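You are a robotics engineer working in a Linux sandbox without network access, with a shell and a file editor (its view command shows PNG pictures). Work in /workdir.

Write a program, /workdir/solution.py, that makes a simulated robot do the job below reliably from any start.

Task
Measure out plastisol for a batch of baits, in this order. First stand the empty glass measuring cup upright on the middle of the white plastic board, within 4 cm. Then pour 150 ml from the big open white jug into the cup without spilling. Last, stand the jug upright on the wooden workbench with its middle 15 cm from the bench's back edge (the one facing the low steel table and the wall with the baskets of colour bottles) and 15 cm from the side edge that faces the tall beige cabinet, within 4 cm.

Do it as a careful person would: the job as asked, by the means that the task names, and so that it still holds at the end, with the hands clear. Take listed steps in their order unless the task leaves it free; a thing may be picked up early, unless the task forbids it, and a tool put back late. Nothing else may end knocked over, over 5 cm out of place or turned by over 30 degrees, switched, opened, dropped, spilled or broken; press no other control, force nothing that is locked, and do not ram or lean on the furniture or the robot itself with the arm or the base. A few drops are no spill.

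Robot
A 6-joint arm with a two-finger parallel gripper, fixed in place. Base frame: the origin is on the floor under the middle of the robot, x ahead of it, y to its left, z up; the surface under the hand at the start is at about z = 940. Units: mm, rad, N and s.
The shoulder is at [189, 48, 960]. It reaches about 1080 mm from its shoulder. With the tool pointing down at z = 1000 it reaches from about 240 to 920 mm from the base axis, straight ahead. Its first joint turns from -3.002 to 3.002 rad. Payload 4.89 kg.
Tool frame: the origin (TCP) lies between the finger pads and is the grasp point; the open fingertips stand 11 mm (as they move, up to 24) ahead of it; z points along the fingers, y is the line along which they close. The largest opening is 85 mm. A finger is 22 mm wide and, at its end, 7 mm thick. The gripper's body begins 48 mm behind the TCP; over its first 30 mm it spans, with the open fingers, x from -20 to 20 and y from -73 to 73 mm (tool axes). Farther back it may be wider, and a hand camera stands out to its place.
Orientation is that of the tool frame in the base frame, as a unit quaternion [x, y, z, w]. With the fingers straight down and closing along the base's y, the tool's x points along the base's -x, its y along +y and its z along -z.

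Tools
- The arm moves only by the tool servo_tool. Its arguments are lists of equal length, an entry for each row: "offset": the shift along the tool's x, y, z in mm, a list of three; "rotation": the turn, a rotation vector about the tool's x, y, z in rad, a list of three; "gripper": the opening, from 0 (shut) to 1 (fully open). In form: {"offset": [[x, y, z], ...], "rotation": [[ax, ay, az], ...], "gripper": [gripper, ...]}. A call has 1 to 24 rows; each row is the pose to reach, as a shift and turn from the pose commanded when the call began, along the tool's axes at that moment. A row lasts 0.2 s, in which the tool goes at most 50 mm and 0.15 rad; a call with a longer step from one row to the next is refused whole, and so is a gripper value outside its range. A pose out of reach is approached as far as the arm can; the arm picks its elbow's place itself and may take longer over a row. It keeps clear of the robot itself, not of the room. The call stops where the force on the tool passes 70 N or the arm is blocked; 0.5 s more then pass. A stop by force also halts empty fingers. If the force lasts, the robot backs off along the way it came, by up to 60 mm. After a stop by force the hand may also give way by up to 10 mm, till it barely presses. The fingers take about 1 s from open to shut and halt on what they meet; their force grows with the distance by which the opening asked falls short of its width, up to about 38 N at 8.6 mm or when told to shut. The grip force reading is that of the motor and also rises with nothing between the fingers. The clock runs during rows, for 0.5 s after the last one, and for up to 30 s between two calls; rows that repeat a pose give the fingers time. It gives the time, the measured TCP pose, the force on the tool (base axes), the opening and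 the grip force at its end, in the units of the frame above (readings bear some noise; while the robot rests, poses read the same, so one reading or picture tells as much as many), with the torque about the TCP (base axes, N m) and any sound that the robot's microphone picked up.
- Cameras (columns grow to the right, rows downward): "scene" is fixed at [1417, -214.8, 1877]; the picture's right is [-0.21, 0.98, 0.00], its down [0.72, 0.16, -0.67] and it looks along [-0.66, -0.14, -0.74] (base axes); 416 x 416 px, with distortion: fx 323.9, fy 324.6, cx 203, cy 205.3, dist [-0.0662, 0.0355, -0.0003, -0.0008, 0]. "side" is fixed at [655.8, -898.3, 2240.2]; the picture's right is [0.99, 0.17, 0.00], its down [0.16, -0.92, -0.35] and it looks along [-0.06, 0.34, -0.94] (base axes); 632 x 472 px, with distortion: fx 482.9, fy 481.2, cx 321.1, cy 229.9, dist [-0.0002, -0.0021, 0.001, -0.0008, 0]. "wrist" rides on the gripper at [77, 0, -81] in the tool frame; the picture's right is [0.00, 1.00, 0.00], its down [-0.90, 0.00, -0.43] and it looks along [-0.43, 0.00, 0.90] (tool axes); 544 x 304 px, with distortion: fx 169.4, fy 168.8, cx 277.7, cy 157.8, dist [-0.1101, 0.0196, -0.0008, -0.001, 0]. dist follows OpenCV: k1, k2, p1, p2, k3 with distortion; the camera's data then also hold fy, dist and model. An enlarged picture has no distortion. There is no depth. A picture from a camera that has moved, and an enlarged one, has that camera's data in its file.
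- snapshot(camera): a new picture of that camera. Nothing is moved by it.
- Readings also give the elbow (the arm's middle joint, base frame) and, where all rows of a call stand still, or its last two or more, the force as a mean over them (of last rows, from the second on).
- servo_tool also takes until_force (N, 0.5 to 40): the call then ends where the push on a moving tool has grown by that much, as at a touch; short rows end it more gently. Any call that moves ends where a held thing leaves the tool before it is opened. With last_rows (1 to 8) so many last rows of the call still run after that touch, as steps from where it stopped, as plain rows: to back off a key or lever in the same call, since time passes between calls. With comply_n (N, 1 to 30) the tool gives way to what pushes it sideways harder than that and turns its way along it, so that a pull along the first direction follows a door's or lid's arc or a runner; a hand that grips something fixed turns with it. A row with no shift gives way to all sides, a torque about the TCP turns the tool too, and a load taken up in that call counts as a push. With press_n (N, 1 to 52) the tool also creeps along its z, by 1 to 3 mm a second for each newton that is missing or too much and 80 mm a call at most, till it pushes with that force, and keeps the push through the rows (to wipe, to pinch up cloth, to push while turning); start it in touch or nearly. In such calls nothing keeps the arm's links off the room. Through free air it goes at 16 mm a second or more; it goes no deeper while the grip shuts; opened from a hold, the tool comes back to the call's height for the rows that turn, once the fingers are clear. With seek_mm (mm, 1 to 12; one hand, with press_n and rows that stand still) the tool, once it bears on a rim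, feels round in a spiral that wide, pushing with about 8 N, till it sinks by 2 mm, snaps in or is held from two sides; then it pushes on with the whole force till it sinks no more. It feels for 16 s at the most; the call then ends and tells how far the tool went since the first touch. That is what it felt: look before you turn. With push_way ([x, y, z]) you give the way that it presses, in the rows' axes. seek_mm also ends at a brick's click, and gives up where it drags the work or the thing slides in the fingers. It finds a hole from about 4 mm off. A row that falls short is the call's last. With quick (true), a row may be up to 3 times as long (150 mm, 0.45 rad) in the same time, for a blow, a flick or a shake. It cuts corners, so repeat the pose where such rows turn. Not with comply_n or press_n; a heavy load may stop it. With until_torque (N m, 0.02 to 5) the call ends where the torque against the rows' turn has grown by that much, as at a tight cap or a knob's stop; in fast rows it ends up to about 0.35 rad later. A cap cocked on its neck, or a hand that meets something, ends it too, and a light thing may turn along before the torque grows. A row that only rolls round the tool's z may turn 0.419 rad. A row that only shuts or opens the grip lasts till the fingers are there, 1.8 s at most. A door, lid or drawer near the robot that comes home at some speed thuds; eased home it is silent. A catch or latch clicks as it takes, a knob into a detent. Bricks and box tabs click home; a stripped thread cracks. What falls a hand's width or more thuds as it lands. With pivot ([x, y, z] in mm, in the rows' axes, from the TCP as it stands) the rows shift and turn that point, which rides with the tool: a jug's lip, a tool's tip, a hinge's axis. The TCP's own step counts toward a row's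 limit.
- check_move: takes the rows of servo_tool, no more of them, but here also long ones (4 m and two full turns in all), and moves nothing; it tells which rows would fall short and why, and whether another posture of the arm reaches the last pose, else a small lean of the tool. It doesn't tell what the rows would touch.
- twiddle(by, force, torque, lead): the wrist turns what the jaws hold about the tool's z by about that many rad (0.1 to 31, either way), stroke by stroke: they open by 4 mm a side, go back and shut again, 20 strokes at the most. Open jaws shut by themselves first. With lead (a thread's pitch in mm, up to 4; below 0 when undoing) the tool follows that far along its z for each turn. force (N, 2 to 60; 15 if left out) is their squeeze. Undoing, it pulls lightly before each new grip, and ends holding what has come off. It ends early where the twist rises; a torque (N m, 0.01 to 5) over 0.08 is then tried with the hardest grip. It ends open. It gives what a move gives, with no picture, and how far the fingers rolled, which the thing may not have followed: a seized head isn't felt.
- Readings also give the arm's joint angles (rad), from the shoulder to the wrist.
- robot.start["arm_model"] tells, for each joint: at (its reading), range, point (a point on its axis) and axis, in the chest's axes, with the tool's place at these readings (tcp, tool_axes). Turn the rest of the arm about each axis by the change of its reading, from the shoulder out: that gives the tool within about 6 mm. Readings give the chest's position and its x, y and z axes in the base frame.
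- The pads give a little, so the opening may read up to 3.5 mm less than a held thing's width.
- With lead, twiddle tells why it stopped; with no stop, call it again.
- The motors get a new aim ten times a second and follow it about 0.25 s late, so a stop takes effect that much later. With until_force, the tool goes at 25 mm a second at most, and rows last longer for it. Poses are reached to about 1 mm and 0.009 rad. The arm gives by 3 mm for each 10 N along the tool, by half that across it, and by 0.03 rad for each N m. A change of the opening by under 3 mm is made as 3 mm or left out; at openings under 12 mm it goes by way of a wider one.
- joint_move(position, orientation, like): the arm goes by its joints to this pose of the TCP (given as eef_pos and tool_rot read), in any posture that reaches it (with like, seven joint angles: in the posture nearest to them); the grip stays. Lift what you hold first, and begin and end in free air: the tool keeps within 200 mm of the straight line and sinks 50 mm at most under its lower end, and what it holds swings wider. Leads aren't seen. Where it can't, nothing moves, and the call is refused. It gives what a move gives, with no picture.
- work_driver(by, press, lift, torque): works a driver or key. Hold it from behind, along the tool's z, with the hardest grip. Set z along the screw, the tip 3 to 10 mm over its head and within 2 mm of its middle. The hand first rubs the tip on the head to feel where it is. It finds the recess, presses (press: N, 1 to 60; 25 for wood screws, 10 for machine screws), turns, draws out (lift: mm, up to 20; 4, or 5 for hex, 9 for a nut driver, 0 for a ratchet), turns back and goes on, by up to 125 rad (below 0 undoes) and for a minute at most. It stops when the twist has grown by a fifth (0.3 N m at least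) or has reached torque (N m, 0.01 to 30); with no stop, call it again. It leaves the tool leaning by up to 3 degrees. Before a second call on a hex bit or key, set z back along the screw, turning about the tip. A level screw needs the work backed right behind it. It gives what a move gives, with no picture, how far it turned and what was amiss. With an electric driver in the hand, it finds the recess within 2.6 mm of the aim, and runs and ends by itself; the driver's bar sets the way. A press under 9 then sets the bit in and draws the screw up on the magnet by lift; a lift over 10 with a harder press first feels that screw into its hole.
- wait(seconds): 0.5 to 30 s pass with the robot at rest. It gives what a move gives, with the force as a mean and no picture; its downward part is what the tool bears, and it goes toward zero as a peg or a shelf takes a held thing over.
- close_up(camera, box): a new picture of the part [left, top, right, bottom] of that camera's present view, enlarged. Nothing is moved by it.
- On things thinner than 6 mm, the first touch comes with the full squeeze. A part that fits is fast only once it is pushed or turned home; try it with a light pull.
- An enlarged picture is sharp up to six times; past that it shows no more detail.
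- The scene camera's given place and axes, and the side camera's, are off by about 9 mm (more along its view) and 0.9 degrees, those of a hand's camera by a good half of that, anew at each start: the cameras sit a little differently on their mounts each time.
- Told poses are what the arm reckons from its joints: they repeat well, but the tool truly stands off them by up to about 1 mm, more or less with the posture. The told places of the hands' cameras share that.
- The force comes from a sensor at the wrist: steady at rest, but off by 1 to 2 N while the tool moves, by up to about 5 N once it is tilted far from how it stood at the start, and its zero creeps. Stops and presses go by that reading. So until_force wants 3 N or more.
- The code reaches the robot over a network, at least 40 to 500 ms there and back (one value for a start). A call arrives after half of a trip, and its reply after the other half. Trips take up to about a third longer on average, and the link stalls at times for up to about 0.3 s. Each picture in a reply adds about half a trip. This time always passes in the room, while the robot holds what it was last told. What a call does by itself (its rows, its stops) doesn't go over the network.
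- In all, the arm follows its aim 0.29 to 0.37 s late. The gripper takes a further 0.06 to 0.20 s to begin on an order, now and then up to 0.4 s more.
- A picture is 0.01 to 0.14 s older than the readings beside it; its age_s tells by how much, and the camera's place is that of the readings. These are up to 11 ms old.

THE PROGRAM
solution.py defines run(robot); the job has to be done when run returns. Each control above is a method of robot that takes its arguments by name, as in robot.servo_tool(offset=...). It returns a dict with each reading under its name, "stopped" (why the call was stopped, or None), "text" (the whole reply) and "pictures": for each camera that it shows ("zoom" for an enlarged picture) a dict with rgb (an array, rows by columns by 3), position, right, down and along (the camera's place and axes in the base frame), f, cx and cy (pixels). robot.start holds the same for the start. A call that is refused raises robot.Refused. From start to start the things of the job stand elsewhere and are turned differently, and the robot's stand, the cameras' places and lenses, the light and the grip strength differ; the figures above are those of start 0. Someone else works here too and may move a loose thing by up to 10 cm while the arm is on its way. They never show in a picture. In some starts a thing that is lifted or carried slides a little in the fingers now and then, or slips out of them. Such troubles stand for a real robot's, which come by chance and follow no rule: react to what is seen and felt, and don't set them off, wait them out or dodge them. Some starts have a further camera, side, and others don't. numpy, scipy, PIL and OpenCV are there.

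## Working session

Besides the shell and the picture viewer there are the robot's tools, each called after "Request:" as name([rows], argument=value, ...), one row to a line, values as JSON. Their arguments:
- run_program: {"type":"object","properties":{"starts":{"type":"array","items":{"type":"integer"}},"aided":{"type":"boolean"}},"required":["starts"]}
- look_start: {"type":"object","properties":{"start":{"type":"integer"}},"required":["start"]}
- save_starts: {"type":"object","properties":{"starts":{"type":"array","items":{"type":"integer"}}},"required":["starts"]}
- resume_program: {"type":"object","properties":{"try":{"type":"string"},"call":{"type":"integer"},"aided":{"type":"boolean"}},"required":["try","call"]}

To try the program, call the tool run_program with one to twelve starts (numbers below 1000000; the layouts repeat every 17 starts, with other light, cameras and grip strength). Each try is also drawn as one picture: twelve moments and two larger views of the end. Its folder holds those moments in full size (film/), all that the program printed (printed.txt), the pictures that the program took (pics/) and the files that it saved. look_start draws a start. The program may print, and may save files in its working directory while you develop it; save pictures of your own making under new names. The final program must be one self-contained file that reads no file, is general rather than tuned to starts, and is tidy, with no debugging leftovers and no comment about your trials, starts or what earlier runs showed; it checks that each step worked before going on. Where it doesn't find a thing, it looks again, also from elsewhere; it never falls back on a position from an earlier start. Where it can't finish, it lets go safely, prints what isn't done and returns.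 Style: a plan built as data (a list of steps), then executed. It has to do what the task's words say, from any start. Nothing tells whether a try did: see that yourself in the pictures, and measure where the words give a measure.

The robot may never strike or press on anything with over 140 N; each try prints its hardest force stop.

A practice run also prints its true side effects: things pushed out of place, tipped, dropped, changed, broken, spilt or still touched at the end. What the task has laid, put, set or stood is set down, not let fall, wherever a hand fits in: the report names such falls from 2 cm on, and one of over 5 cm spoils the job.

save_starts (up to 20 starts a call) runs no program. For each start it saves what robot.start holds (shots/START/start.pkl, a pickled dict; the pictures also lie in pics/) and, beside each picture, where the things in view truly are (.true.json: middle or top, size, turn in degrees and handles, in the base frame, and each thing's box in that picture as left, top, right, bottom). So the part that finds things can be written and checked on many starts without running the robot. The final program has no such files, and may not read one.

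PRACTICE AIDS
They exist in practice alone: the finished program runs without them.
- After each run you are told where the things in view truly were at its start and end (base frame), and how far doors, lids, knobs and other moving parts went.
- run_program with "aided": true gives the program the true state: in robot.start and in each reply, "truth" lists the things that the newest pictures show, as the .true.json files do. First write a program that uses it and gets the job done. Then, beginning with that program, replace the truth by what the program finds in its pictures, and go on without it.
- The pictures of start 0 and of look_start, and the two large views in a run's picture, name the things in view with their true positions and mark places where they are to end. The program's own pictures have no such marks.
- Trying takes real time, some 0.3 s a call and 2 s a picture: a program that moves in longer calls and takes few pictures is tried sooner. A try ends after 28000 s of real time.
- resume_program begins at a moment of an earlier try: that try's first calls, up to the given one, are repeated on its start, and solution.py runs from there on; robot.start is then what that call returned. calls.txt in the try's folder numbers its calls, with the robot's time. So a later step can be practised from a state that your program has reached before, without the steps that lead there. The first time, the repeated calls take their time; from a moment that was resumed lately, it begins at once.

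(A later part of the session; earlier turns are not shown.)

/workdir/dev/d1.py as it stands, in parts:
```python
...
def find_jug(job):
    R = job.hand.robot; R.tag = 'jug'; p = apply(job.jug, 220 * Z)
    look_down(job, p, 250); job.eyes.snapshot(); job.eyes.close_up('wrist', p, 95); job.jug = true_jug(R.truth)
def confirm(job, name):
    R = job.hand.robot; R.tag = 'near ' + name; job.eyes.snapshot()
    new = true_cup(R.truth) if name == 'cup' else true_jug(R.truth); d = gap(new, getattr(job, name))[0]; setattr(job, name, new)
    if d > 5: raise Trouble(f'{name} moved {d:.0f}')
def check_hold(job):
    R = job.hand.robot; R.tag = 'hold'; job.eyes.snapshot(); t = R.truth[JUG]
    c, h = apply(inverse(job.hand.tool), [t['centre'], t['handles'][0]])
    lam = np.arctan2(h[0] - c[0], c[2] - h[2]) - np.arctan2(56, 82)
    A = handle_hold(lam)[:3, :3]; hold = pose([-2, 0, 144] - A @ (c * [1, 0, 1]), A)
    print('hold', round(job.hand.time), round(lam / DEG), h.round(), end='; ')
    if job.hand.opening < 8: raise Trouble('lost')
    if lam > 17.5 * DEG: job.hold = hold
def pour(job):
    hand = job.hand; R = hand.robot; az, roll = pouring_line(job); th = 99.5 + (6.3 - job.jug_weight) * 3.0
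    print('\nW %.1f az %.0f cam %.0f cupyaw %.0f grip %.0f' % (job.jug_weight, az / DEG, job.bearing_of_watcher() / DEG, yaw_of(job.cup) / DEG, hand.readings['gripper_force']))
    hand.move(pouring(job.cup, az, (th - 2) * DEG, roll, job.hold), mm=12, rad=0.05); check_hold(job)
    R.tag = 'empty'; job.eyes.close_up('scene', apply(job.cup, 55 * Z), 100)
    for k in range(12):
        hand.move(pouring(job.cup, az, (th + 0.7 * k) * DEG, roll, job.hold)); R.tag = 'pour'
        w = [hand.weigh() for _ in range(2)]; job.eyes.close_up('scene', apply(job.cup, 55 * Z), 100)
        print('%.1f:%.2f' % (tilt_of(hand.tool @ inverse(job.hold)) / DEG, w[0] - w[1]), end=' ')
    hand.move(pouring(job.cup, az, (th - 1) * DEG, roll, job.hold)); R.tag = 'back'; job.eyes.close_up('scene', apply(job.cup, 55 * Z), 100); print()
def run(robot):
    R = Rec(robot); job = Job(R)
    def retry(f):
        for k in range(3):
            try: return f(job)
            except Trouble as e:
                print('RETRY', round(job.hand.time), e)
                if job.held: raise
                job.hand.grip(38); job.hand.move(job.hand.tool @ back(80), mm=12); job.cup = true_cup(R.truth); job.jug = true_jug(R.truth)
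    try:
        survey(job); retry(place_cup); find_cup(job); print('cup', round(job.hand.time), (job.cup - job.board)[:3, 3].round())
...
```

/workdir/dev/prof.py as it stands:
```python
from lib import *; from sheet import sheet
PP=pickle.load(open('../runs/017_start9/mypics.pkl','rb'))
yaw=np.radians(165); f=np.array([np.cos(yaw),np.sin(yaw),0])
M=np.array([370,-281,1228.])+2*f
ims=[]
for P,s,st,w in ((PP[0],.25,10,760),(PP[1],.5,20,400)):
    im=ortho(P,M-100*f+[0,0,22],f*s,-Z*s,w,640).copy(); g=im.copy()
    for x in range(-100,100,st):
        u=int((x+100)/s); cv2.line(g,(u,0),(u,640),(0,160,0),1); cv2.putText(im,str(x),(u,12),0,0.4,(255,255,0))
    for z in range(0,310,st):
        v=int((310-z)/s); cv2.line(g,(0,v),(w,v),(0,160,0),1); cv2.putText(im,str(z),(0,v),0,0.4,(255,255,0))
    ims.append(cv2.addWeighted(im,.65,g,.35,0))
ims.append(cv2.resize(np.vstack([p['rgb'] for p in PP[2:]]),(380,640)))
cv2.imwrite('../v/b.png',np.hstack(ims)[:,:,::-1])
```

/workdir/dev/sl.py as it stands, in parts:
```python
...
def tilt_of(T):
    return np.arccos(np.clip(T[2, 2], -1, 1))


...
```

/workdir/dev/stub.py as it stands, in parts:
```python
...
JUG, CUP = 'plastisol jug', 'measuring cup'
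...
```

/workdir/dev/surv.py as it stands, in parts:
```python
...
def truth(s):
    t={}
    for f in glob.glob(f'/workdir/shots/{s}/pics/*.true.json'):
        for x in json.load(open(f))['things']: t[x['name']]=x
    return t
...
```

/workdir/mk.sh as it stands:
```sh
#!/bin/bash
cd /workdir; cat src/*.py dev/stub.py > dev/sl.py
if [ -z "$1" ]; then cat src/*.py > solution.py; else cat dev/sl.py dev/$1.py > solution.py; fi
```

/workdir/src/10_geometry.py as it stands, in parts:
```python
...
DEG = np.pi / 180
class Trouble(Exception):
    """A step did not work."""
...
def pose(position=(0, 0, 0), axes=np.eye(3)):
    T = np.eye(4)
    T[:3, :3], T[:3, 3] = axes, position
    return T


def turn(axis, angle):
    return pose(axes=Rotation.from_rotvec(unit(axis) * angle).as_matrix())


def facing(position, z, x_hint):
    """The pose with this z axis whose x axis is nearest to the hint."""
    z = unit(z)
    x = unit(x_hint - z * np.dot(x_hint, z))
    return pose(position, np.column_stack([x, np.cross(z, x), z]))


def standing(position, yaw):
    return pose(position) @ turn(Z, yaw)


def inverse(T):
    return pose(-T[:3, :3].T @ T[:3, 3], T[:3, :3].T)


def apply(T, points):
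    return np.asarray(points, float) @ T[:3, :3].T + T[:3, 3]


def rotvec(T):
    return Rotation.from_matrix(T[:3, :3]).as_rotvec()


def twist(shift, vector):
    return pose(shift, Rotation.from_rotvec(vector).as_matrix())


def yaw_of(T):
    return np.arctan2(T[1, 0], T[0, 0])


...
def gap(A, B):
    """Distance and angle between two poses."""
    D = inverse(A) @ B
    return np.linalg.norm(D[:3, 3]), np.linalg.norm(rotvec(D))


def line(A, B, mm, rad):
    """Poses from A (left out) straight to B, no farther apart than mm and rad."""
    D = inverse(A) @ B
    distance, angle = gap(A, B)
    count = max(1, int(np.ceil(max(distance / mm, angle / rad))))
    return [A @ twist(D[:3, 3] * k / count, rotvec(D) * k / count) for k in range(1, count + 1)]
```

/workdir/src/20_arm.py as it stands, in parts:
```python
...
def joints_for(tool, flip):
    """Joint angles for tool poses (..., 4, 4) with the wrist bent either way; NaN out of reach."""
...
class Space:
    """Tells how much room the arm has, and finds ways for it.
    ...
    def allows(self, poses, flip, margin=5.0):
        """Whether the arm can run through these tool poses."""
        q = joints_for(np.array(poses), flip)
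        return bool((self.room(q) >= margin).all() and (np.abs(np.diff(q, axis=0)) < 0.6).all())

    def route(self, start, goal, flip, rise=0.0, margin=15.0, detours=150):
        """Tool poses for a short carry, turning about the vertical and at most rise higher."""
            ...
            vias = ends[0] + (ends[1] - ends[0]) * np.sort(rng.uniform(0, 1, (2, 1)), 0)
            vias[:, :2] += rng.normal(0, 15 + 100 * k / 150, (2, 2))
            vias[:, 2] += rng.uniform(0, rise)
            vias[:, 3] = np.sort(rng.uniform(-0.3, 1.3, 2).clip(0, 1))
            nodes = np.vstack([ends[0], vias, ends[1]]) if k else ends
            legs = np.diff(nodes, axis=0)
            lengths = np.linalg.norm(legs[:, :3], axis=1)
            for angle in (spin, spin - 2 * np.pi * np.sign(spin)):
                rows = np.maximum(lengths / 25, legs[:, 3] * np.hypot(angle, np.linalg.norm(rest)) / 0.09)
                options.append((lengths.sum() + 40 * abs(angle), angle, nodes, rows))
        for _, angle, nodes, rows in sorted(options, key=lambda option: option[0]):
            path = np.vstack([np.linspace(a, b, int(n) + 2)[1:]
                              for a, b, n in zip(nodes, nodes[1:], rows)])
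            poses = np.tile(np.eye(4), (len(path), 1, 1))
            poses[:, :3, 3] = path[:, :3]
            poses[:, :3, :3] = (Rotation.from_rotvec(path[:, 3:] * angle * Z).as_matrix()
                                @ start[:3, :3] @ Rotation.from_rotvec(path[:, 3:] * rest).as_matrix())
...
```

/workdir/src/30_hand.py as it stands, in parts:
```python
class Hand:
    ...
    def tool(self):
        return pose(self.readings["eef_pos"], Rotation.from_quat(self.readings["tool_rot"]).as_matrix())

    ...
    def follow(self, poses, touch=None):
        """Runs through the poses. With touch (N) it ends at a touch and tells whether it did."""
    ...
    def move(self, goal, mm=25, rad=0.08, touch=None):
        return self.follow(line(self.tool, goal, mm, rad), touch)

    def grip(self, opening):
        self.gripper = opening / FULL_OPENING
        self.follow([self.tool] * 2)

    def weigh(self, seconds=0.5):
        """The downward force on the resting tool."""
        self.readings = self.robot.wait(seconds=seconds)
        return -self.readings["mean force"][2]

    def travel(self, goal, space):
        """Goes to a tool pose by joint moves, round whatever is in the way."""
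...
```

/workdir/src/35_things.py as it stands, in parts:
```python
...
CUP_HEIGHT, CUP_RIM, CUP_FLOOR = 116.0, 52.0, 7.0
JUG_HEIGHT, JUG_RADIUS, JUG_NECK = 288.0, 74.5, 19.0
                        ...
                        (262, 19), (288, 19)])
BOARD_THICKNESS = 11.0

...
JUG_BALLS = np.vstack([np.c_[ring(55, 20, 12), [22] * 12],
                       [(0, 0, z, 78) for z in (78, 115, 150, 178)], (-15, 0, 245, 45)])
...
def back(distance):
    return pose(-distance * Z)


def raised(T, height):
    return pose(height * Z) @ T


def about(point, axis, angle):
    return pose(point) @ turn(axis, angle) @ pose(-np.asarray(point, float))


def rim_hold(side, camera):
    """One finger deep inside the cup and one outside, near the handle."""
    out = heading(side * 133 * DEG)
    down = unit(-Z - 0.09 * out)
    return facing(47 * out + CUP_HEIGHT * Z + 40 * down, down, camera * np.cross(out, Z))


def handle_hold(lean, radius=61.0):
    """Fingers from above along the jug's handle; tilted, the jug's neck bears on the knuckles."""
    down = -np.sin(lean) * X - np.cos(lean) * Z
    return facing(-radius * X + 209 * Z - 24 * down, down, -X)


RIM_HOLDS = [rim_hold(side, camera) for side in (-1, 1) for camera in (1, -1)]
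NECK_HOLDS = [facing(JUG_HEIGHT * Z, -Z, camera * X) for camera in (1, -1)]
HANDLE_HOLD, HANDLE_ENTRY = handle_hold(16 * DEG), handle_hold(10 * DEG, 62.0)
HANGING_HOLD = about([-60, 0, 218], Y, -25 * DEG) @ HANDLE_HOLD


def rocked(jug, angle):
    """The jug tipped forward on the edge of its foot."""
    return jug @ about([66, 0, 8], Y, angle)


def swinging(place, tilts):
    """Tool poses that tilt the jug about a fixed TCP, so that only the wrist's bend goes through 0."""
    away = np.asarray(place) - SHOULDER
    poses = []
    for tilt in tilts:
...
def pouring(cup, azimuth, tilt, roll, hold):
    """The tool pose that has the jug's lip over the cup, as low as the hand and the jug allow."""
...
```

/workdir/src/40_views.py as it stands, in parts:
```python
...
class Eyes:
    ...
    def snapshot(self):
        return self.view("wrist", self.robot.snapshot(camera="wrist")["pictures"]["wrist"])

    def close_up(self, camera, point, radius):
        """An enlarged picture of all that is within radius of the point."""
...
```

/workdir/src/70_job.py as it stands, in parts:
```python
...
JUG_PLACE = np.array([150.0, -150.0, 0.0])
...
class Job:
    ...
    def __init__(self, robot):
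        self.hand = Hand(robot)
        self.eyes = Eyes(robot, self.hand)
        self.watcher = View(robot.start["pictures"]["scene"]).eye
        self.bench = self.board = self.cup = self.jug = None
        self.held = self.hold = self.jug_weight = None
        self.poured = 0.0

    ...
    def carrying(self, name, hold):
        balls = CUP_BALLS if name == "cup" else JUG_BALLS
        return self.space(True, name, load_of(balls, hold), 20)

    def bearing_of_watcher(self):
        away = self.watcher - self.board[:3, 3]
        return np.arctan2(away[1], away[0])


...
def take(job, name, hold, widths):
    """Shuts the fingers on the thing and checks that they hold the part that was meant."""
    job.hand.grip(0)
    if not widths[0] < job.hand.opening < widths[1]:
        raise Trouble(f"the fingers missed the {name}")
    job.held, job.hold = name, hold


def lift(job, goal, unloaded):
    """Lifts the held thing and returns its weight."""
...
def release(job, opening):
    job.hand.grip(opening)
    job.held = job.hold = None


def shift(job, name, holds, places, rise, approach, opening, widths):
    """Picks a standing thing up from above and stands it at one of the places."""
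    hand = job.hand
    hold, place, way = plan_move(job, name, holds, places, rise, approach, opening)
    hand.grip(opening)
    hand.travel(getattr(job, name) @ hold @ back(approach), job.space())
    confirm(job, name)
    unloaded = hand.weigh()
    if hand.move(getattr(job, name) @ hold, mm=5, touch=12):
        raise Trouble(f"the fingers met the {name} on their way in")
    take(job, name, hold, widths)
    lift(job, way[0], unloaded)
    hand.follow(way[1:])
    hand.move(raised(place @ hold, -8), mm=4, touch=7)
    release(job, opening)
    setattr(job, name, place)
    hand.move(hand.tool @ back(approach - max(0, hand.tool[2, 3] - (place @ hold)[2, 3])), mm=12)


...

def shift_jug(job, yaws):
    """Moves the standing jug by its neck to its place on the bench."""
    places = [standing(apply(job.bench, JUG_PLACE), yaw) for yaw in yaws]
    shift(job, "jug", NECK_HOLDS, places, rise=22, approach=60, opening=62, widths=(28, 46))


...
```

```bash
cd /workdir; ls -t v | head -40; head -c 1500 dev/e3.py; echo; cut -c1-200 runs/038_start23/calls.txt | sed -n 40,62p
```

```text
a.png
c.png
b.png
m_side.png
m_wrist.png
m_scene.png
def run(robot):
    a = Arm(robot)
    T = a.truth['plastisol jug']; yaw = np.radians(T['yaw']); f = np.array([np.cos(yaw), np.sin(yaw), 0])
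    J = np.array(T['centre']) + 2 * f; J[2] = 940; side = np.cross(Z, f)
    al = np.radians(30); z = f * np.cos(al) - Z * np.sin(al); R = frame(z, Z)
    G = J - 62 * f + 220 * Z
    def rep(tag, s=1):
        r = a.note(robot.wait(seconds=s)); T = a.truth['plastisol jug']
        print(tag, r['time'], r['eef_pos'], 'pitch %.1f' % np.degrees(np.arctan2(-a.R[2,2], a.R[:,2] @ f)), r['mean force'], r['wrist_torque'], r['opening'], r['gripper_force'], T['centre'], T['tilt'], T['yaw'])
    rep('start')
    jgo(a, G - 70 * z + [0,-20,100], R)
    a.go(G - 50 * z, R); rep('pre'); rep('pre'); rep('pre', 5); rep('pre', 20)
    a.g = 0.5
    a.go(G, R, v=15); rep('at')
    a.grip(0); rep('shut')
    a.go(G + 60 * Z, R, v=8); rep('up'); rep('up', 5)
    p0, R0 = a.p, a.R
    for th in (10, 20, 30, 40, 50, 30, 0):
        a.go(p0, turn(side, np.radians(th)) @ R0, w=0.04); rep('tilt%d' % th)
        if th == 50: zoom_on(a, a.p, 250, 'x', 'scene'); a.snap()
    a.go(G, R, v=5, until_force=8); rep('down')
    a.grip(0.6); a.go(G - 50 * z, R); rep('off')
    a.save()

40 62.3 s snapshot
41 62.6 s close_up
42 64.6 s servo_tool
43 66.6 s joint_move
44 68.8 s joint_move
45 70.9 s joint_move
46 71.1 s snapshot
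47 72.5 s wait
48 78.1 s servo_tool
49 79.8 s servo_tool
50 81.7 s servo_tool
51 84.8 s servo_tool
52 86.0 s wait
53 91.8 s servo_tool
54 96.2 s servo_tool
55 96.4 s snapshot
56 101.5 s servo_tool
57 101.8 s snapshot
58 106.0 s servo_tool
59 106.2 s snapshot
60 109.2 s servo_tool
61 109.5 s snapshot
62 109.9 s close_up
```

```bash
cd /workdir/dev; python prof.py; cd ..; for r in 018 019 020 021 022 023 024 026 027 028; do for d in runs/${r}_*; do echo == $d; cut -c1-200 $d/printed.txt | head -7; done; done | head -120
```

```text
== runs/018_start11
pre -0.58 [-0.06, -0.19, 0.02] 24.6 0.0 [[-37, 62, 117], [2, 0, 51]] 0
at 9.06 [-0.23, -0.15, 0.01] 24.2 0.1 [[-35, 65, 83], [5, 2, 17]] 0
shut 8.74 [-0.32, -0.14, -0.1] 17.2 20.8 [[-35, 62, 82], [5, -1, 17]] 0
up -7.1 [0.15, -0.2, 0.0] 19.1 20.8 [[-63, 59, 82], [-16, -2, 20]] 8
30 -7.31 [-0.26, -0.31, -0.09] 18.3 20.5 [[-52, 61, 91], [-15, 0, 22]] 29
50 -7.82 [-0.31, -0.27, -0.21] 18.7 21.3 [[-23, 77, 91], [-11, 1, 28]] 32
60 -8.06 [-0.41, -0.23, -0.29] 18.7 20.9 [[-15, 79, 92], [-10, 1, 30]] 39
== runs/018_start5
pre -0.56 [0.02, 0.05, -0.01] 24.3 0.0 [[-37, 63, 118], [2, 0, 51]] 0
at 8.19 [-0.16, 0.08, -0.07] 24.0 0.0 [[-34, 65, 83], [6, 2, 16]] 0
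shut 7.39 [-0.21, 0.09, -0.09] 17.1 22.7 [[-34, 62, 84], [6, 0, 17]] 0
up -5.35 [0.28, 0.11, -0.08] 16.8 23.0 [[-38, 61, 82], [6, 0, 17]] 4
30 -4.37 [-0.15, 0.23, -0.05] 16.8 22.8 [[-37, 61, 81], [7, -1, 18]] 32
50 -4.49 [-0.51, 0.31, -0.08] 17.1 22.4 [[-31, 62, 83], [6, -1, 16]] 49
60 -4.49 [-0.62, 0.32, -0.07] 17.1 22.9 [[-29, 63, 84], [6, -1, 16]] 58
== runs/019_start3
STOP stopped in row 17: the force on the tool changed by as much as was ask
tip 24.799999999999955 0.71 24.799999999999955
30 18 236 [ -3.3  -2.9 -27.6] [ 2.7 -0.9 -3.9] 0
36 18 222 [ -3.6  -2.8 -29.4] [ 1.8 -0.1 -3.1] 0
42 18 208 [ -4.7  -2.5 -31.1] [ 1.6  0.  -2.7] 0
42 28 208 [ -4.5   2.2 -31.5] [ 2.8 -0.5 -3.4] 0
46 18 198 [ -5.2  -2.  -33.1] [ 4.2 -0.8 -5.3] 0
== runs/020_start3
20.1
STOP stopped in row 20: the force on the tool changed by as much as was ask
90 excess 1.5 0.3 20.1 [0.03, -0.04, 0.01]
STOP stopped in row 12: the arm was blocked (forearm on something outside);
70 excess 20.7 0.3 20.1 [-0.05, 0.0, -0.02]
STOP stopped in row 20: the force on the tool changed by as much as was ask
50 excess 0.4 1.0 20.1 [0.02, 0.22, 0.04]
== runs/021_start11
TRIAL (1, 30, 0, 11, 232)
TROUBLE Trouble('barred', [array([-2.19705055, -0.82604273,  2.26073178,  0.36153639,  0.29312906,
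        0.72319063]), array([-2.19705055, -0.34181495,  2.55516978,  4.28179482, -0.29312906,
       -2.41840202])], array([-59.11516557, -59.11516557]))
== runs/021_start5
TRIAL (1, 30, 0, 11, 232)
TROUBLE Trouble('barred', [array([-2.25978498, -0.98975444,  2.33352199,  0.59418045,  0.18957243,
        1.05580112]), array([-2.25978498, -0.38216729,  2.51558237,  4.52542063, -0.18957243,
       -2.08579154])], array([-77.9354954, -77.9354954]))
== runs/022_start11
STOP stopped in row 6: the force on the tool changed by as much as was aske
TRIAL (1, 30, 0, 11, 232)
pre -3.91 [0.47, -0.34, -0.24] 25.7 0.0 [[-64, 66, 95], [-7, -5, 56]] 4
at 0.41 [0.41, -0.36, -0.31] 27.3 0.1 [[-64, 61, 65], [-4, -11, 31]] 6
shut -3.73 [0.47, -0.34, -0.26] 0.0 15.0 [[-67, 59, 62], [-7, -13, 29]] 3
up -4.38 [0.55, -0.37, -0.29] 0.0 15.3 [[-113, 71, 66], [-54, -2, 33]] 3
30 -3.26 [0.27, -0.43, -0.27] 0.0 15.9 [[-87, 98, 99], [-74, 22, 35]] 3
== runs/022_start5
STOP stopped in row 6: the force on the tool changed by as much as was aske
TRIAL (1, 30, 0, 11, 232)
pre 2.22 [-0.37, 0.28, 0.19] 25.5 0.1 [[-70, 67, 96], [-6, 0, 58]] 0
at 5.32 [-0.38, 0.25, 0.15] 25.5 0.1 [[-70, 67, 58], [-5, 0, 22]] 0
shut 4.55 [-0.42, 0.1, 0.27] 16.8 23.1 [[-70, 66, 57], [-5, -1, 22]] 0
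up -2.83 [-0.46, 0.6, 0.1] 16.8 23.4 [[-70, 65, 56], [-5, -1, 22]] 2
30 -3.07 [-0.43, 0.29, 0.0] 16.8 22.4 [[-70, 66, 57], [-5, -1, 23]] 31
== runs/023_start11
STOP stopped in row 8: the force on the tool changed by as much as was aske
TRIAL 30 20 13 234
in -2.41 [0.08, -0.44, -0.33] 19.5 0.1 [[-43, 32, 100], [-8, 0, 14]] 0
at 0.31 [0.32, -0.23, -0.23] 19.1 0.1 [[-54, 67, 75], [-7, 0, 18]] 0
shut -0.16 [0.26, -0.38, -0.18] 16.8 20.3 [[-54, 65, 75], [-7, -1, 18]] 0
up -9.74 [0.31, 0.06, -0.19] 17.9 20.5 [[-66, 61, 82], [-13, 0, 23]] 9
30 -9.21 [0.23, -0.22, -0.14] 17.9 20.6 [[-51, 64, 94], [-13, 1, 27]] 26
== runs/023_start5
STOP stopped in row 8: the force on the tool changed by as much as was aske
TRIAL 30 20 13 234
in 1.2 [-0.16, 0.28, 0.1] 19.2 0.1 [[-44, 33, 100], [-8, 0, 14]] 0
at 5.36 [-0.34, 0.11, 0.06] 19.2 1.0 [[-53, 66, 76], [-7, 0, 17]] 0
shut 4.35 [-0.43, -0.11, 0.08] 17.1 22.5 [[-54, 65, 75], [-6, -1, 18]] 0
up -3.61 [-0.38, 0.41, 0.04] 16.8 22.3 [[-55, 63, 75], [-6, -2, 18]] 2
30 -3.91 [-0.29, -0.08, 0.05] 16.8 22.6 [[-55, 65, 75], [-6, -1, 17]] 32
== runs/024_start11
TRIAL 17 70 196
pre -0.4 [0.03, -0.06, 0.0] 30.4 0.0 [[-78, 0, 85], [-11, 0, 12]] 0
in -0.24 [-0.05, -0.02, 0.0] 30.4 0.1 [[-77, 0, 65], [-11, 0, -8]] 0
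at 10.55 [-0.42, -0.06, -0.01] 30.4 0.1 [[-88, -1, 57], [-12, 0, -6]] 0
shut 10.58 [-0.14, 0.0, -0.01] 15.2 20.8 [[-90, -1, 56], [-12, 1, -7]] 0
STOP stopped in row 5: the held thing left the tool; the commanded pose is 
up -0.72 [0.07, -0.08, -0.06] 0.0 15.7 [[-102, 0, 86], [-25, 0, 24]] 0
== runs/024_start5
TRIAL 17 70 196
pre 0.13 [-0.1, 0.01, 0.0] 30.3 0.0 [[-77, 1, 86], [-10, 1, 12]] 0
in -0.13 [-0.09, -0.01, 0.0] 30.3 0.0 [[-78, 0, 66], [-11, 0, -8]] 0
at 11.03 [-0.52, 0.07, -0.01] 30.3 0.0 [[-89, 0, 57], [-12, 0, -6]] 0
shut 11.55 [-0.23, 0.04, -0.03] 14.7 22.7 [[-91, 0, 55], [-14, 0, -8]] 0
STOP stopped in row 5: the held thing left the tool; the commanded pose is 
up -0.5 [-0.08, 0.0, -0.03] 0.0 16.7 [[-101, -1, 87], [-24, -1, 26]] 0
== runs/026_start11
TRIAL 15 61 208
pre -0.58 [0.1, 0.01, 0.0] 30.4 0.0 [[-70, 0, 96], [-1, 0, 25]] 0
in -0.2 [0.01, -0.01, 0.0] 30.4 0.1 [[-70, 0, 77], [-1, 0, 6]] 0
at -0.89 [0.04, -0.05, -0.02] 30.4 0.1 [[-74, 0, 70], [1, -1, 5]] 0
shut -0.88 [0.03, -0.04, -0.03] 16.8 20.5 [[-74, 0, 70], [2, 0, 6]] 0
up -6.93 [-0.12, -0.05, -0.04] 16.8 20.4 [[-44, 0, 99], [-6, 0, 8]] 27
20 -7.38 [-0.08, -0.23, -0.11] 16.8 20.4 [[-71, -2, 82], [-3, 0, 11]] 26
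== runs/026_start5
TRIAL 15 61 208
pre 0.39 [-0.09, -0.02, 0.0] 30.3 0.1 [[-70, 1, 97], [-1, 0, 26]] 0
in -0.19 [-0.08, 0.05, 0.01] 30.3 0.1 [[-70, 1, 77], [0, 0, 6]] 0
at 0.46 [-0.15, -0.02, -0.02] 30.3 0.1 [[-73, -1, 71], [2, 0, 6]] 0
shut 2.12 [-0.14, 0.08, -0.02] 16.8 22.9 [[-73, -1, 71], [2, 0, 6]] 0
up -5.29 [-0.1, 0.0, -0.01] 16.8 22.9 [[-40, 0, 102], [-6, 0, 8]] 29
20 -4.98 [-0.16, 0.19, -0.06] 16.8 22.6 [[-63, -1, 84], [-1, 0, 7]] 31
== runs/027_start11
at -0.94 [0.02, -0.04, -0.03] 30.0 0.0 [[-75, 0, 69], [1, 0, 5]] 0
shut -0.97 [0.02, -0.04, -0.02] 16.8 21.2 [[-75, 0, 69], [1, 0, 5]] 0
10 -1.27 [0.11, -0.08, -0.08] 16.8 20.9 [[-75, 1, 69], [1, 0, 6]] 10
20 -7.65 [0.09, -0.03, -0.05] 16.8 20.8 [[-73, 1, 73], [1, 1, 5]] 23
30 -3.4 [0.31, -0.01, -0.02] 16.8 21.0 [[-70, 0, 76], [0, 0, 6]] 36
40 1.77 [0.44, -0.1, -0.13] 16.8 20.6 [[-71, 2, 75], [1, 0, 6]] 44
TROUBLE Trouble(['out of reach, approached as far as the arm can: row 1 (row 1: joint 3 at its end (1 is at the shoulder); short by 9.0 mm and 0.0 rad)'], array([-1.243,  0.972,  0.019,  0.023,  1.412
== runs/028_start11
STOP stopped in row 8: the force on the tool changed by as much as was aske
at -0.81 [0.03, -0.02, -0.02] 30.0 0.1 [[-75, 0, 70], [1, 0, 6]] 0
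shut -0.82 [-0.01, -0.01, -0.01] 16.8 20.2 [[-74, 0, 70], [2, 0, 6]] 0
up -7.47 [-0.03, -0.02, -0.03] 16.8 20.5 [[-47, 0, 97], [-5, 0, 7]] 25
88 -9.61 [-0.21, 0.38, -0.14] 16.8 21.2 [[-93, -1, 61], [-8, -1, 9]] 79
```

View /workdir/v/b.png

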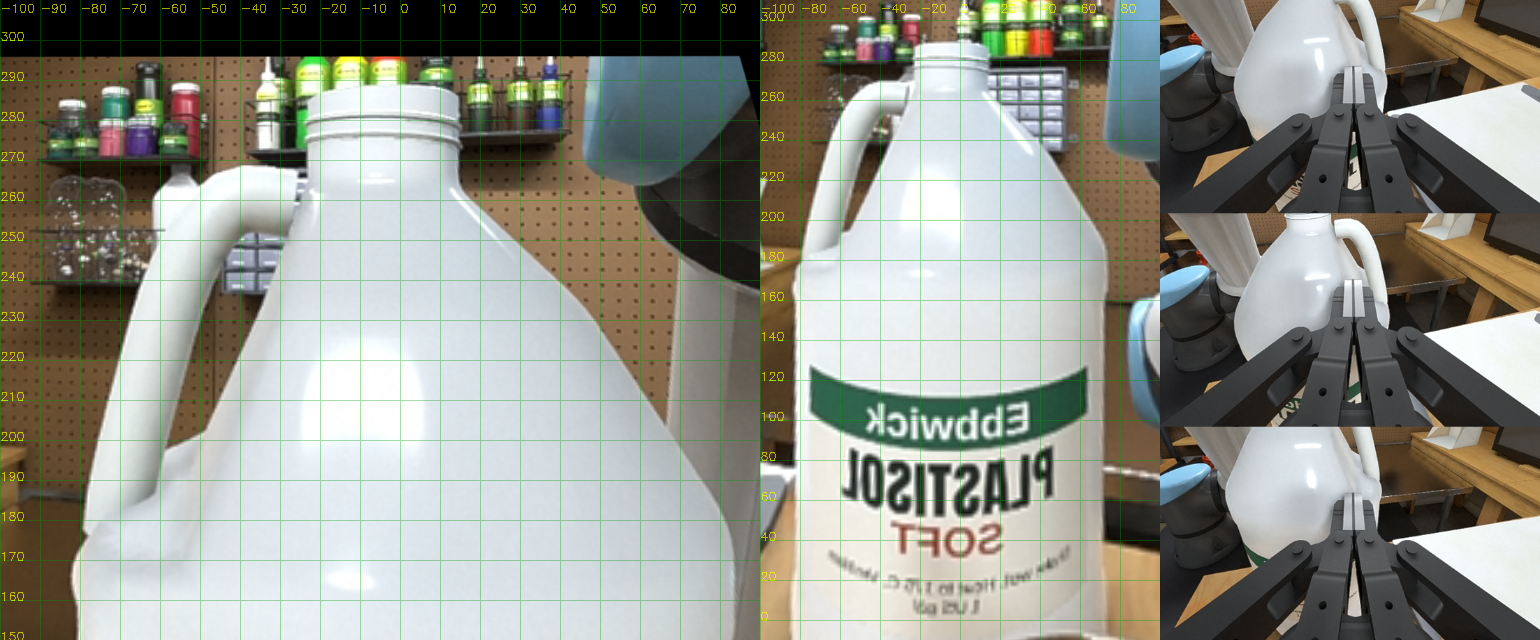

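```bash
cd /workdir; cat dev/fake.py; cp -r src /tmp/src_v1; python - <<'E'
import re
p='src/35_things.py'; s=open(p).read()
a=s.index('def handle_hold'); b=s.index('def rocked')
s=s[:a]+'''RIM_HOLDS = [rim_hold(side, camera) for side in (-1, 1) for camera in (1, -1)]
NECK_HOLDS = [facing(JUG_HEIGHT * Z, -Z, camera * X) for camera in (1, -1)]

# Fingers from above along the handle, deep in its recess. Tilted, the jug's neck bears on the knuckles.
HANDLE_LEAN = 10 * DEG
HANDLE_HOLD = facing([-51.5, 0, 215], -Z - np.tan(HANDLE_LEAN) * X, -X) @ back(24)
HANDLE_ENTRY = pose([-8, 0, 2]) @ HANDLE_HOLD


def sagged(angle):
    """The handle hold once the level jug has slid down in the fingers, turning about its neck."""
    return about([-JUG_NECK, 0, JUG_HEIGHT], Y, angle) @ HANDLE_HOLD


'''+s[b:]
open(p,'w').write(s)

p='src/30_hand.py'; s=open(p).read()
s=s.replace('''    def grip(self''','''    def sweep(self, poses, flips):
        """Runs along closely spaced poses in as few rows as the arm can follow."""
        poses = [self.tool] + list(poses)
        q = joints_for(np.array(poses[1:]), flips)
        joint_steps = np.r_[0, np.abs(np.diff(q, axis=0)).max(1)]
        steps = np.array([gap(A, B) for A, B in zip(poses, poses[1:])])
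        effort = np.r_[0, np.cumsum(np.c_[steps / [42, 0.135], joint_steps / 0.25].max(1))]
        stops = np.linspace(0, effort[-1], 2 + int(effort[-1]))[1:]
        rows = []
        for at in np.interp(stops, effort, np.arange(len(poses))):
            k = min(int(at), len(poses) - 2)
            rows.append(partway(poses[k], poses[k + 1], at - k))
        self.follow(rows)

    def grip(self''')
open(p,'w').write(s)

p='src/10_geometry.py'; s=open(p).read()
a=s.index('def line(')
s=s[:a]+'''def partway(A, B, share):
    D = inverse(A) @ B
    return A @ twist(D[:3, 3] * share, rotvec(D) * share)


def line(A, B, mm, rad):
    """Poses from A (left out) straight to B, no farther apart than mm and rad."""
    distance, angle = gap(A, B)
    count = max(1, int(np.ceil(max(distance / mm, angle / rad))))
    return [partway(A, B, k / count) for k in range(1, count + 1)]


'''
open(p,'w').write(s)

p='src/70_job.py'; s=open(p).read()
a=s.index('def shift_jug')
s=s[:a]+'''def shift_jug(job, places):
    """Moves the standing jug by its neck, low over the bench."""
    shift(job, "jug", NECK_HOLDS, places, rise=19, approach=60, opening=62, widths=(28, 46))


# ---------------------------------------------------------------- the jug's way to the cup and back

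LEVEL = 89 * DEG
ROCK = 40 * DEG


def pouring_line(job):
    """The direction and roll to pour with that leave the fixed camera the freest view of the cup."""
    space = job.space(True, "cup")
    options = [(azimuth * DEG, (18 if azimuth < 165 else -18) * DEG) for azimuth in range(105, 230, 5)]
    options.sort(key=lambda option: abs(np.cos(option[0] - job.bearing_of_watcher())))
    for azimuth, roll in options:
        poses = [pouring(job.cup, azimuth, tilt * DEG, roll, HANDLE_HOLD) for tilt in range(92, 132, 3)]
        if Space(space.boxes, [], 20).allows(poses, -1, 12):
            return azimuth, roll
    raise Trouble("the cup is out of reach for pouring")


def ways_to_cup(job, sag, origin):
    """Yields swings that tilt the jug level, their wrist bends and the way on to over the cup."""
    hold = sagged(sag)
    space = job.carrying("jug", hold)
    tilts = np.r_[np.arange(0, LEVEL + sag - DEG, 3 * DEG), LEVEL + sag]
    flips = np.where(tilts + HANDLE_LEAN < np.pi / 2, 1, -1)
    over = pouring(job.cup, pouring_line(job)[0], LEVEL + 4 * DEG, 0, hold)
    lowest = np.min(apply(over @ inverse(hold), JUG_BALLS[:, :3])[:, 2] - JUG_BALLS[:, 3])
    over = raised(over, job.cup[2, 3] + CUP_HEIGHT + 42 - lowest)
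    places = [apply(job.bench, [x, y, z]) for x in range(100, 400, 20) for y in range(-240, -90, 20)
              for z in (300, 315, 335, 360, 400)]
    places.sort(key=lambda place: 0.6 * np.linalg.norm(place - origin) + 0.5 * place[2]
                + np.linalg.norm(place - over[:3, 3]))
    tried = 0
    for place in places:
        swing = swinging(place, tilts)
        if tried < 12 and space.allows(swing, flips, 20):
            tried += 1
            way = space.route(swing[-1], over, -1, rise=40, margin=25, detours=30)
            if way:
                yield swing, flips, way


def plan_fetch(job, jug):
    """The jug's way from where it stands to over the cup, if it needs no great turn."""
    lifted = raised(jug @ HANDLE_HOLD, 40)
    entry = [jug @ HANDLE_ENTRY @ back(100), jug @ HANDLE_ENTRY, jug @ HANDLE_HOLD, lifted]
    if job.space(True, "jug", opening=32).allows(entry, 1):
        for swing, flips, way in ways_to_cup(job, 0, lifted[:3, 3]):
            distance, angle = gap(lifted, swing[10])
            start = line(lifted, swing[10], 10, 0.05)
            if distance < 150 and angle < 42 * DEG and job.carrying("jug", HANDLE_HOLD).allows(start, 1):
                return lifted, (start + swing[11:], np.r_[[1] * len(start), flips[11:]]), (way, -1)
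    return None


def ready_places(job):
    """Yields places, clear of the board and of the jug's last place, to take the jug up from."""
    spots = [apply(job.bench, [x, y, 0]) for x in range(210, 80, -20) for y in (-120, -90, -210, -240)]
    for spot in spots:
        on_board = np.abs(apply(inverse(job.board), spot))[:2] - BOARD_SIZE / 2
        if (np.linalg.norm(np.maximum(on_board, 0)) > JUG_RADIUS + 10
                and np.linalg.norm(spot - apply(job.bench, JUG_PLACE)) > 62):
            yield standing(spot, yaw_of(swinging(spot + 50 * X, [ROCK])[0] @ inverse(HANDLE_HOLD)))


def ready_jug(job):
    find_jug(job)
    place = next((place for place in ready_places(job) if plan_fetch(job, place)), None)
    if place is None:
        raise Trouble("the arm finds no way to take the jug to the cup")
    shift_jug(job, [place])


def fetch_jug(job):
    """Takes the jug by its handle and brings it, lying level, over the cup."""
    hand = job.hand
    if not plan_fetch(job, job.jug):
        ready_jug(job)
    find_jug(job)
    plan = plan_fetch(job, job.jug)
    if not plan:
        raise Trouble("the jug does not stand ready")
    hand.grip(32)
    hand.travel(job.jug @ HANDLE_ENTRY @ back(100), job.space())
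    confirm(job, "jug")
    unloaded = hand.weigh()
    if hand.move(job.jug @ HANDLE_ENTRY, mm=5, touch=12):
        raise Trouble("the fingers met the jug on their way in")
    hand.move(job.jug @ HANDLE_HOLD, mm=2)
    take(job, "jug", HANDLE_HOLD, (13, 21))
    job.sag = 0.0
    job.jug_weight = lift(job, plan[0], unloaded)
    for way in plan[1:]:
        check_hold(job)
        hand.sweep(*way)
    check_hold(job)


def plan_return(job, spot):
    """The ways from over the cup to a spot on the bench, and the jug's pose there."""
    space, bare = job.carrying("jug", job.hold), job.space(True, "jug", opening=32)
    last = int((ROCK + job.sag) / (3 * DEG)) + 3
    for swing, flips, way in ways_to_cup(job, job.sag, spot + JUG_HEIGHT * Z):
        places = [standing(spot, yaw * DEG) for yaw in range(0, 360, 15)]
        places.sort(key=lambda place: np.dot(gap(swing[last], rocked(place, ROCK) @ job.hold), [1, 150]))
        for place in places:
            rocking = [rocked(place, angle) @ job.hold for angle in np.linspace(ROCK, 0, 9)]
            if bare.allows(rocking + [rocking[-1] @ back(100)], 1, 15):
                landing = space.route(swing[last], raised(rocking[0], 28), 1, detours=0)
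                if landing:
                    bends = np.r_[flips[last:][::-1], [1] * len(landing)]
                    return (way[::-1] + swing[-1:], -1), (swing[last:][::-1] + landing, bends), place
    raise Trouble("the arm finds no way to take the jug back")


def return_jug(job, spot):
    """Sets the jug down on the edge of its foot and rocks it upright."""
    hand = job.hand
    check_hold(job)
    crossing, swing, place = plan_return(job, spot)
    hand.move(crossing[0][0], mm=30, rad=0.12)
    hand.sweep(*crossing)
    check_hold(job)
    hand.sweep(*swing)
    check_hold(job)
    hold = job.hold
    hand.move(raised(rocked(place, ROCK) @ hold, -10), mm=5, touch=4)
    early = hand.tool[2, 3] - (rocked(place, ROCK) @ hold)[2, 3]
    hand.follow([raised(rocked(place, share * ROCK) @ hold, share * early)
                 for share in np.linspace(1, 0, 13)[1:] ** 1.3])
    release(job, 32)
    job.jug = place
    clear = hand.tool @ inverse(HANDLE_HOLD) @ HANDLE_ENTRY
    hand.follow(line(hand.tool, clear, 3, 1) + line(clear, clear @ back(100), 12, 1))


'''
s=s.replace("self.poured = 0.0","self.sag = self.poured = 0.0")
open(p,'w').write(s)
s=open('src/35_things.py').read().replace("BOARD_THICKNESS = 11.0","BOARD_SIZE, BOARD_THICKNESS = np.array([400.0, 225.0]), 11.0"); open('src/35_things.py','w').write(s)
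s=open('src/20_arm.py').read().replace("np.maximum(lengths / 25, legs[:, 3] * np.hypot(angle, np.linalg.norm(rest)) / 0.09)","np.maximum(lengths / 12, legs[:, 3] * np.hypot(angle, np.linalg.norm(rest)) / 0.04)"); open('src/20_arm.py','w').write(s)
s=open('src/70_job.py').read().replace("    hand.follow(way[1:])\n","    hand.sweep(way[1:], 1, pace=0.6)\n"); open('src/70_job.py','w').write(s)
s=open('src/30_hand.py').read().replace("def sweep(self, poses, flips):","def sweep(self, poses, flips, pace=1.0):").replace("joint_steps / 0.25].max(1))]","joint_steps / 0.25].max(1))] / pace"); open('src/30_hand.py','w').write(s)
E
```

```text
"""Kinematic stand-in for the robot, to check the planning offline."""
import sys, pickle, time, importlib; sys.path.insert(0,'/workdir')
import solution as S
from solution import *
from surv import truth
class Fake:
    class Refused(Exception): pass
    def __init__(s, n):
        s.start = pickle.load(open(f'/workdir/shots/{n}/start.pkl','rb')); s.q = np.delete(s.start['joint angles'],2); s.T = tool_pose(s.q); s.t = 0; s.op = 85; s.width=6; s.trav=0; s.w=0
    def reply(s): return {'eef_pos': s.T[:3,3], 'tool_rot': Rotation.from_matrix(s.T[:3,:3]).as_quat(), 'joint angles': np.insert(s.q,2,0), 'opening': s.op, 'time': s.t, 'stopped': None, 'text': '', 'mean force':[0,0,-5.5*(s.op==s.width)], 'gripper_force':0}
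    def servo_tool(s, offset, rotation, gripper, **k):
        T0 = s.T
        for o, r in zip(offset, rotation):
            T = T0 @ twist(o, r); d, a = gap(s.T, T); assert d <= 50 and a <= .15, (d, a); s.T = T; s.t += .2; s.trav += d*(s.op==17)
        s.q = min([joints_for(s.T, f) for f in (1,-1)], key=lambda q: np.nan_to_num(abs(q[3]-1.5), nan=9)); s.op = gripper[-1]*85 or s.width; s.t += .8
        return s.reply()
    def joint_move(s, like, **k): s.q = np.delete(like,2); s.T = tool_pose(s.q); s.t += 2; return s.reply()
    def wait(s, seconds): s.t += 1.2; return s.reply()
S.confirm = lambda *a: None; S.check_hold = lambda *a: None; S.find_board = lambda j: None
S.find_cup = lambda job: look_down(job, apply(job.cup, CUP_HEIGHT*Z), 260)
S.find_jug = lambda job: look_down(job, apply(job.jug, 220*Z), 250)
_t = S.take
def take(job, name, hold, widths): job.hand.robot.width = int(np.mean(widths)); _t(job, name, hold, widths); print('(neck)' if widths[0]>25 else '', end='')
S.take = take
def one(n, rng=None):
    R = Fake(n); job = Job(R); t = truth(n); hand = job.hand; t0=time.time()
    if hand.tool[2, 3] < 1320: hand.move(raised(hand.tool, 1330 - hand.tool[2, 3]))
    for T in SURVEY_POSES[:3]: hand.travel(T, job.space())
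    b = t['workbench top']['top']; job.bench = pose([b[0]-490, b[1]+380, 940]); job.board = pose(t['white board']['top']); job.cup = true_cup(t); job.jug = true_jug(t)
    if rng:
        while True:
            job.jug = standing(apply(job.bench,[rng.uniform(75,215),rng.uniform(-170,-64),0]), rng.uniform(-3.14,3.14))
            job.cup = standing(apply(job.bench,[rng.uniform(50,190),rng.uniform(-280,-160),0]), rng.normal(0,.4))
            if gap(job.jug,job.cup)[0]>165: break
        job.watcher = job.board[:3,3]+1000*heading(rng.uniform(0,6.28))+1000*Z
    print(n, 'cam', round(job.bearing_of_watcher()/DEG), 'jug',(job.jug-job.bench)[:2,3].round(), round(yaw_of(job.jug)/DEG), 'cup',(job.cup-job.bench)[:2,3].round(), end=' ')
    try:
        place_cup(job); print('yaw', round(wrap(yaw_of(job.cup)-job.bearing_of_watcher())/DEG), 't', round(R.t), end=' '); S.find_cup(job)
        fetch_jug(job); print('az', round(pouring_line(job)[0]/DEG), 'trav', round(R.trav), 't', round(R.t), end=' ')
        if rng and rng.random()<.5: job.hold = about([-19,0,280],Y,12*DEG) @ HANDLE_HOLD; print('lag',end=' ')
        return_jug(job); S.find_jug(job); print('yaw', round(yaw_of(job.jug)/DEG), 'trav', round(R.trav), 't', round(R.t), 'cpu %.1f'%(time.time()-t0))
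    except Trouble as e: print('TROUBLE', e)
if __name__=='__main__':
    for n in range(20): one(n, np.random.default_rng(n+int(sys.argv[1])) if len(sys.argv)>1 else None)
```

```bash
cd /workdir; python - <<'E'
s=open('dev/d1.py').read()
a=s.index('def check_hold'); b=s.index('def run(')
s=s[:a]+'''def check_hold(job):
    R = job.hand.robot; R.tag = 'hold'; job.eyes.snapshot(); t = R.truth[JUG]
    c, h = apply(inverse(job.hand.tool), [t['centre'], t['handles'][0]])
    lam = np.arctan2(h[0] - c[0], c[2] - h[2]) - np.arctan2(56, 82)
    print('hold', round(job.hand.time), round(lam / DEG), c.round(), h.round(), end='; ')
    if job.hand.opening < 8: raise Trouble('lost')
    if job.hand.tool[2, 2] < -.95:
        if h[2] > 24: raise Trouble('slid')
        return
    ss = np.arange(-6, 25, .5) * DEG
    job.sag = ss[np.argmin([abs(apply(inverse(sagged(s)), [-2, 0, 144])[0] - c[0]) for s in ss])]; job.hold = sagged(job.sag); print('sag', round(job.sag / DEG), end='; ')
def pour(job):
    hand = job.hand; R = hand.robot; az, roll = pouring_line(job); th = 103.5 + (6.3 - job.jug_weight) * 2.0
    print('\\nW %.1f az %.0f cam %.0f cupyaw %.0f grip %.0f' % (job.jug_weight, az / DEG, job.bearing_of_watcher() / DEG, yaw_of(job.cup) / DEG, hand.readings['gripper_force']))
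    hand.move(pouring(job.cup, az, (th - 1) * DEG, roll, job.hold), mm=22, rad=0.09); check_hold(job)
    R.tag = 'empty'; job.eyes.close_up('scene', apply(job.cup, 50 * Z), 85); R.tag = 'pour'
    tot = rate = 0; t0 = hand.time; n = 0
    while tot < 132 and n < 40:
        if rate < 9:
            hand.move(pouring(job.cup, az, th * DEG, roll, job.hold)); th += 1.0; w = hand.weigh(); t = hand.time
            print('| %.1f:' % (tilt_of(hand.tool @ inverse(job.hold)) / DEG), end=' ')
        w2 = hand.weigh(); new = 100 * (w - w2) / (hand.time - t); w, t = w2, hand.time; n += 1
        if new < 5 and tot == 0: new = 0
        tot += (.25 * rate + .75 * new) * (t - t0) if rate < 9 else new * (t - t0); t0 = t; rate = new; print('%.0f(%.0f)' % (rate, tot), end=' ')
        if tot: job.eyes.close_up('scene', apply(job.cup, 50 * Z), 85)
    hand.move(pouring(job.cup, az, (th - 7) * DEG, roll, job.hold), rad=.13); R.tag = 'back'; job.eyes.close_up('scene', apply(job.cup, 50 * Z), 85); print()
'''+s[b:]
s=s.replace("return_jug(job);","return_jug(job, apply(job.bench, JUG_PLACE));")
s=s.replace("""                if job.held: raise
                job.hand.grip(38); job.hand.move(job.hand.tool @ back(80), mm=12);""","""                if job.hand.tool[2, 2] > -.9: raise
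                if job.held and job.hand.opening > 2: job.hand.move(raised(job.hand.tool, -50), mm=5, touch=6)
                release(job, 62 if job.hand.tool[2, 3] > 1220 else 38); job.hand.move(job.hand.tool @ back(80), mm=12); R.tag = 'after'; job.eyes.snapshot();""")
open('dev/d2.py','w').write(s)
s=open('dev/fake.py').read()
s=s.replace("if rng and rng.random()<.5: job.hold = about([-19,0,280],Y,12*DEG) @ HANDLE_HOLD;","if n%2: job.sag=14*DEG; job.hold = sagged(job.sag);").replace("return_jug(job);","return_jug(job, apply(job.bench, JUG_PLACE));").replace("s.trav += d*(s.op==17)","s.trav += (s.op==17)")
open('dev/fake.py','w').write(s)
E
./mk.sh d2; cd dev; time python fake.py
```

```text
0 cam 12 jug [ 83. -64.] 4 cup [ 102. -250.] yaw 0 t 45 TROUBLE the arm finds no way to carry the jug
1 cam -141 jug [172. -77.] -15 cup [ 102. -250.] yaw 0 t 48 TROUBLE the arm finds no way to carry the jug
2 cam -144 jug [109. -74.] 7 cup [ 102. -250.] yaw 0 t 48 TROUBLE the arm finds no way to carry the jug
3 cam -172 jug [116. -76.] 7 cup [ 102. -250.] yaw 20 t 52 TROUBLE the arm finds no way to carry the jug
4 cam -97 jug [ 84. -77.] -77 cup [ 102. -250.] yaw 0 t 48 TROUBLE the arm finds no way to carry the jug
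5 cam -147 jug [119. -76.] -93 cup [ 102. -250.] yaw 0 t 50 TROUBLE the arm finds no way to carry the jug
6 cam -117 jug [179. -86.] 3 cup [ 102. -250.] yaw 0 t 44 TROUBLE the arm finds no way to carry the jug
7 cam -23 jug [109. -85.] 17 cup [ 102. -250.] yaw 0 t 43 TROUBLE the arm finds no way to carry the jug
8 cam -148 jug [196. -86.] 12 cup [ 102. -250.] yaw 0 t 48 TROUBLE the arm finds no way to carry the jug
9 cam -46 jug [188. -80.] 165 cup [ 102. -250.] yaw 0 t 43 az 225 trav 27 t 71 lag yaw -135 trav 75 t 90 cpu 1.4
10 cam -131 jug [183. -75.] 4 cup [ 102. -250.] yaw -20 t 47 TROUBLE the arm finds no way to carry the jug
11 cam -47 jug [151. -91.] -82 cup [ 102. -250.] yaw 0 t 43 TROUBLE the arm finds no way to carry the jug
12 cam -84 jug [191. -92.] -2 cup [ 102. -250.] yaw 0 t 45 TROUBLE the arm finds no way to carry the jug
13 cam -139 jug [165. -94.] -98 cup [ 102. -250.] yaw 0 t 47 TROUBLE the arm finds no way to carry the jug
14 cam -3 jug [ 83. -73.] -10 cup [ 102. -250.] yaw 0 t 45 TROUBLE the arm finds no way to carry the jug
15 cam -85 jug [144. -93.] 83 cup [ 102. -250.] yaw 0 t 46 TROUBLE the arm finds no way to carry the jug
16 cam -119 jug [158. -95.] -94 cup [  78. -265.] yaw 0 t 49 TROUBLE the arm finds no way to carry the jug
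17 cam -83 jug [ 83. -64.] 4 cup [ 102. -250.] yaw 0 t 46 TROUBLE the arm finds no way to carry the jug
18 cam -135 jug [172. -77.] -15 cup [ 102. -250.] yaw 0 t 46 TROUBLE the arm finds no way to carry the jug
19 cam 41 jug [109. -74.] 7 cup [ 102. -250.] yaw 180 t 47 TROUBLE the arm finds no way to carry the jug
real	1m8.902s
user	1m8.365s
sys	0m0.188s
```

```bash
cd /workdir; sed -i 's/rise=19, approach=60/rise=30, approach=60/' src/70_job.py; ./mk.sh d2; cd dev; time python fake.py
```

```text
0 cam 12 jug [ 83. -64.] 4 cup [ 102. -250.] yaw 0 t 45 (neck)az 105 trav 31 t 114 yaw -150 trav 79 t 134 cpu 2.9
1 cam -141 jug [172. -77.] -15 cup [ 102. -250.] yaw 0 t 48 (neck)az 130 trav 27 t 109 lag yaw -150 trav 74 t 128 cpu 2.9
2 cam -144 jug [109. -74.] 7 cup [ 102. -250.] yaw 0 t 48 (neck)az 125 trav 29 t 109 yaw -165 trav 75 t 128 cpu 2.7
3 cam -172 jug [116. -76.] 7 cup [ 102. -250.] yaw 20 t 52 (neck)az 105 trav 31 t 114 lag yaw 180 trav 79 t 133 cpu 2.8
4 cam -97 jug [ 84. -77.] -77 cup [ 102. -250.] yaw 0 t 48 (neck)az 175 trav 26 t 110 yaw -165 trav 70 t 129 cpu 2.4
5 cam -147 jug [119. -76.] -93 cup [ 102. -250.] yaw 0 t 50 (neck)az 125 trav 28 t 115 lag yaw -165 trav 74 t 134 cpu 2.8
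6 cam -117 jug [179. -86.] 3 cup [ 102. -250.] yaw 0 t 44 (neck)az 155 trav 26 t 105 yaw -165 trav 71 t 124 cpu 2.7
7 cam -23 jug [109. -85.] 17 cup [ 102. -250.] yaw 0 t 43 (neck)az 225 trav 25 t 107 lag yaw -135 trav 73 t 126 cpu 2.7
8 cam -148 jug [196. -86.] 12 cup [ 102. -250.] yaw 0 t 48 (neck)az 120 trav 30 t 109 yaw -165 trav 76 t 129 cpu 2.6
9 cam -46 jug [188. -80.] 165 cup [ 102. -250.] yaw 0 t 43 az 225 trav 27 t 71 lag yaw -135 trav 75 t 90 cpu 1.6
10 cam -131 jug [183. -75.] 4 cup [ 102. -250.] yaw -20 t 47 (neck)az 140 trav 27 t 108 yaw -165 trav 72 t 127 cpu 2.6
11 cam -47 jug [151. -91.] -82 cup [ 102. -250.] yaw 0 t 43 (neck)az 225 trav 24 t 106 lag yaw -150 trav 70 t 125 cpu 2.5
12 cam -84 jug [191. -92.] -2 cup [ 102. -250.] yaw 0 t 45 (neck)az 185 trav 26 t 105 yaw -135 trav 72 t 124 cpu 2.6
13 cam -139 jug [165. -94.] -98 cup [ 102. -250.] yaw 0 t 47 (neck)az 130 trav 28 t 111 lag yaw -150 trav 75 t 131 cpu 2.7
14 cam -3 jug [ 83. -73.] -10 cup [ 102. -250.] yaw 0 t 45 (neck)az 105 trav 30 t 113 yaw -150 trav 78 t 132 cpu 2.9
15 cam -85 jug [144. -93.] 83 cup [ 102. -250.] yaw 0 t 46 (neck)az 185 trav 26 t 103 lag yaw 180 trav 70 t 122 cpu 2.6
16 cam -119 jug [158. -95.] -94 cup [  78. -265.] yaw 0 t 49 (neck)az 150 trav 26 t 111 yaw -165 trav 71 t 130 cpu 2.6
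17 cam -83 jug [ 83. -64.] 4 cup [ 102. -250.] yaw 0 t 46 (neck)az 185 trav 26 t 111 lag yaw -150 trav 71 t 130 cpu 2.6
18 cam -135 jug [172. -77.] -15 cup [ 102. -250.] yaw 0 t 46 (neck)az 135 trav 27 t 108 yaw -165 trav 72 t 127 cpu 2.7
19 cam 41 jug [109. -74.] 7 cup [ 102. -250.] yaw 180 t 47 (neck)az 130 trav 28 t 108 lag yaw -165 trav 74 t 127 cpu 2.9
real	0m53.331s
user	0m53.001s
sys	0m0.100s
```

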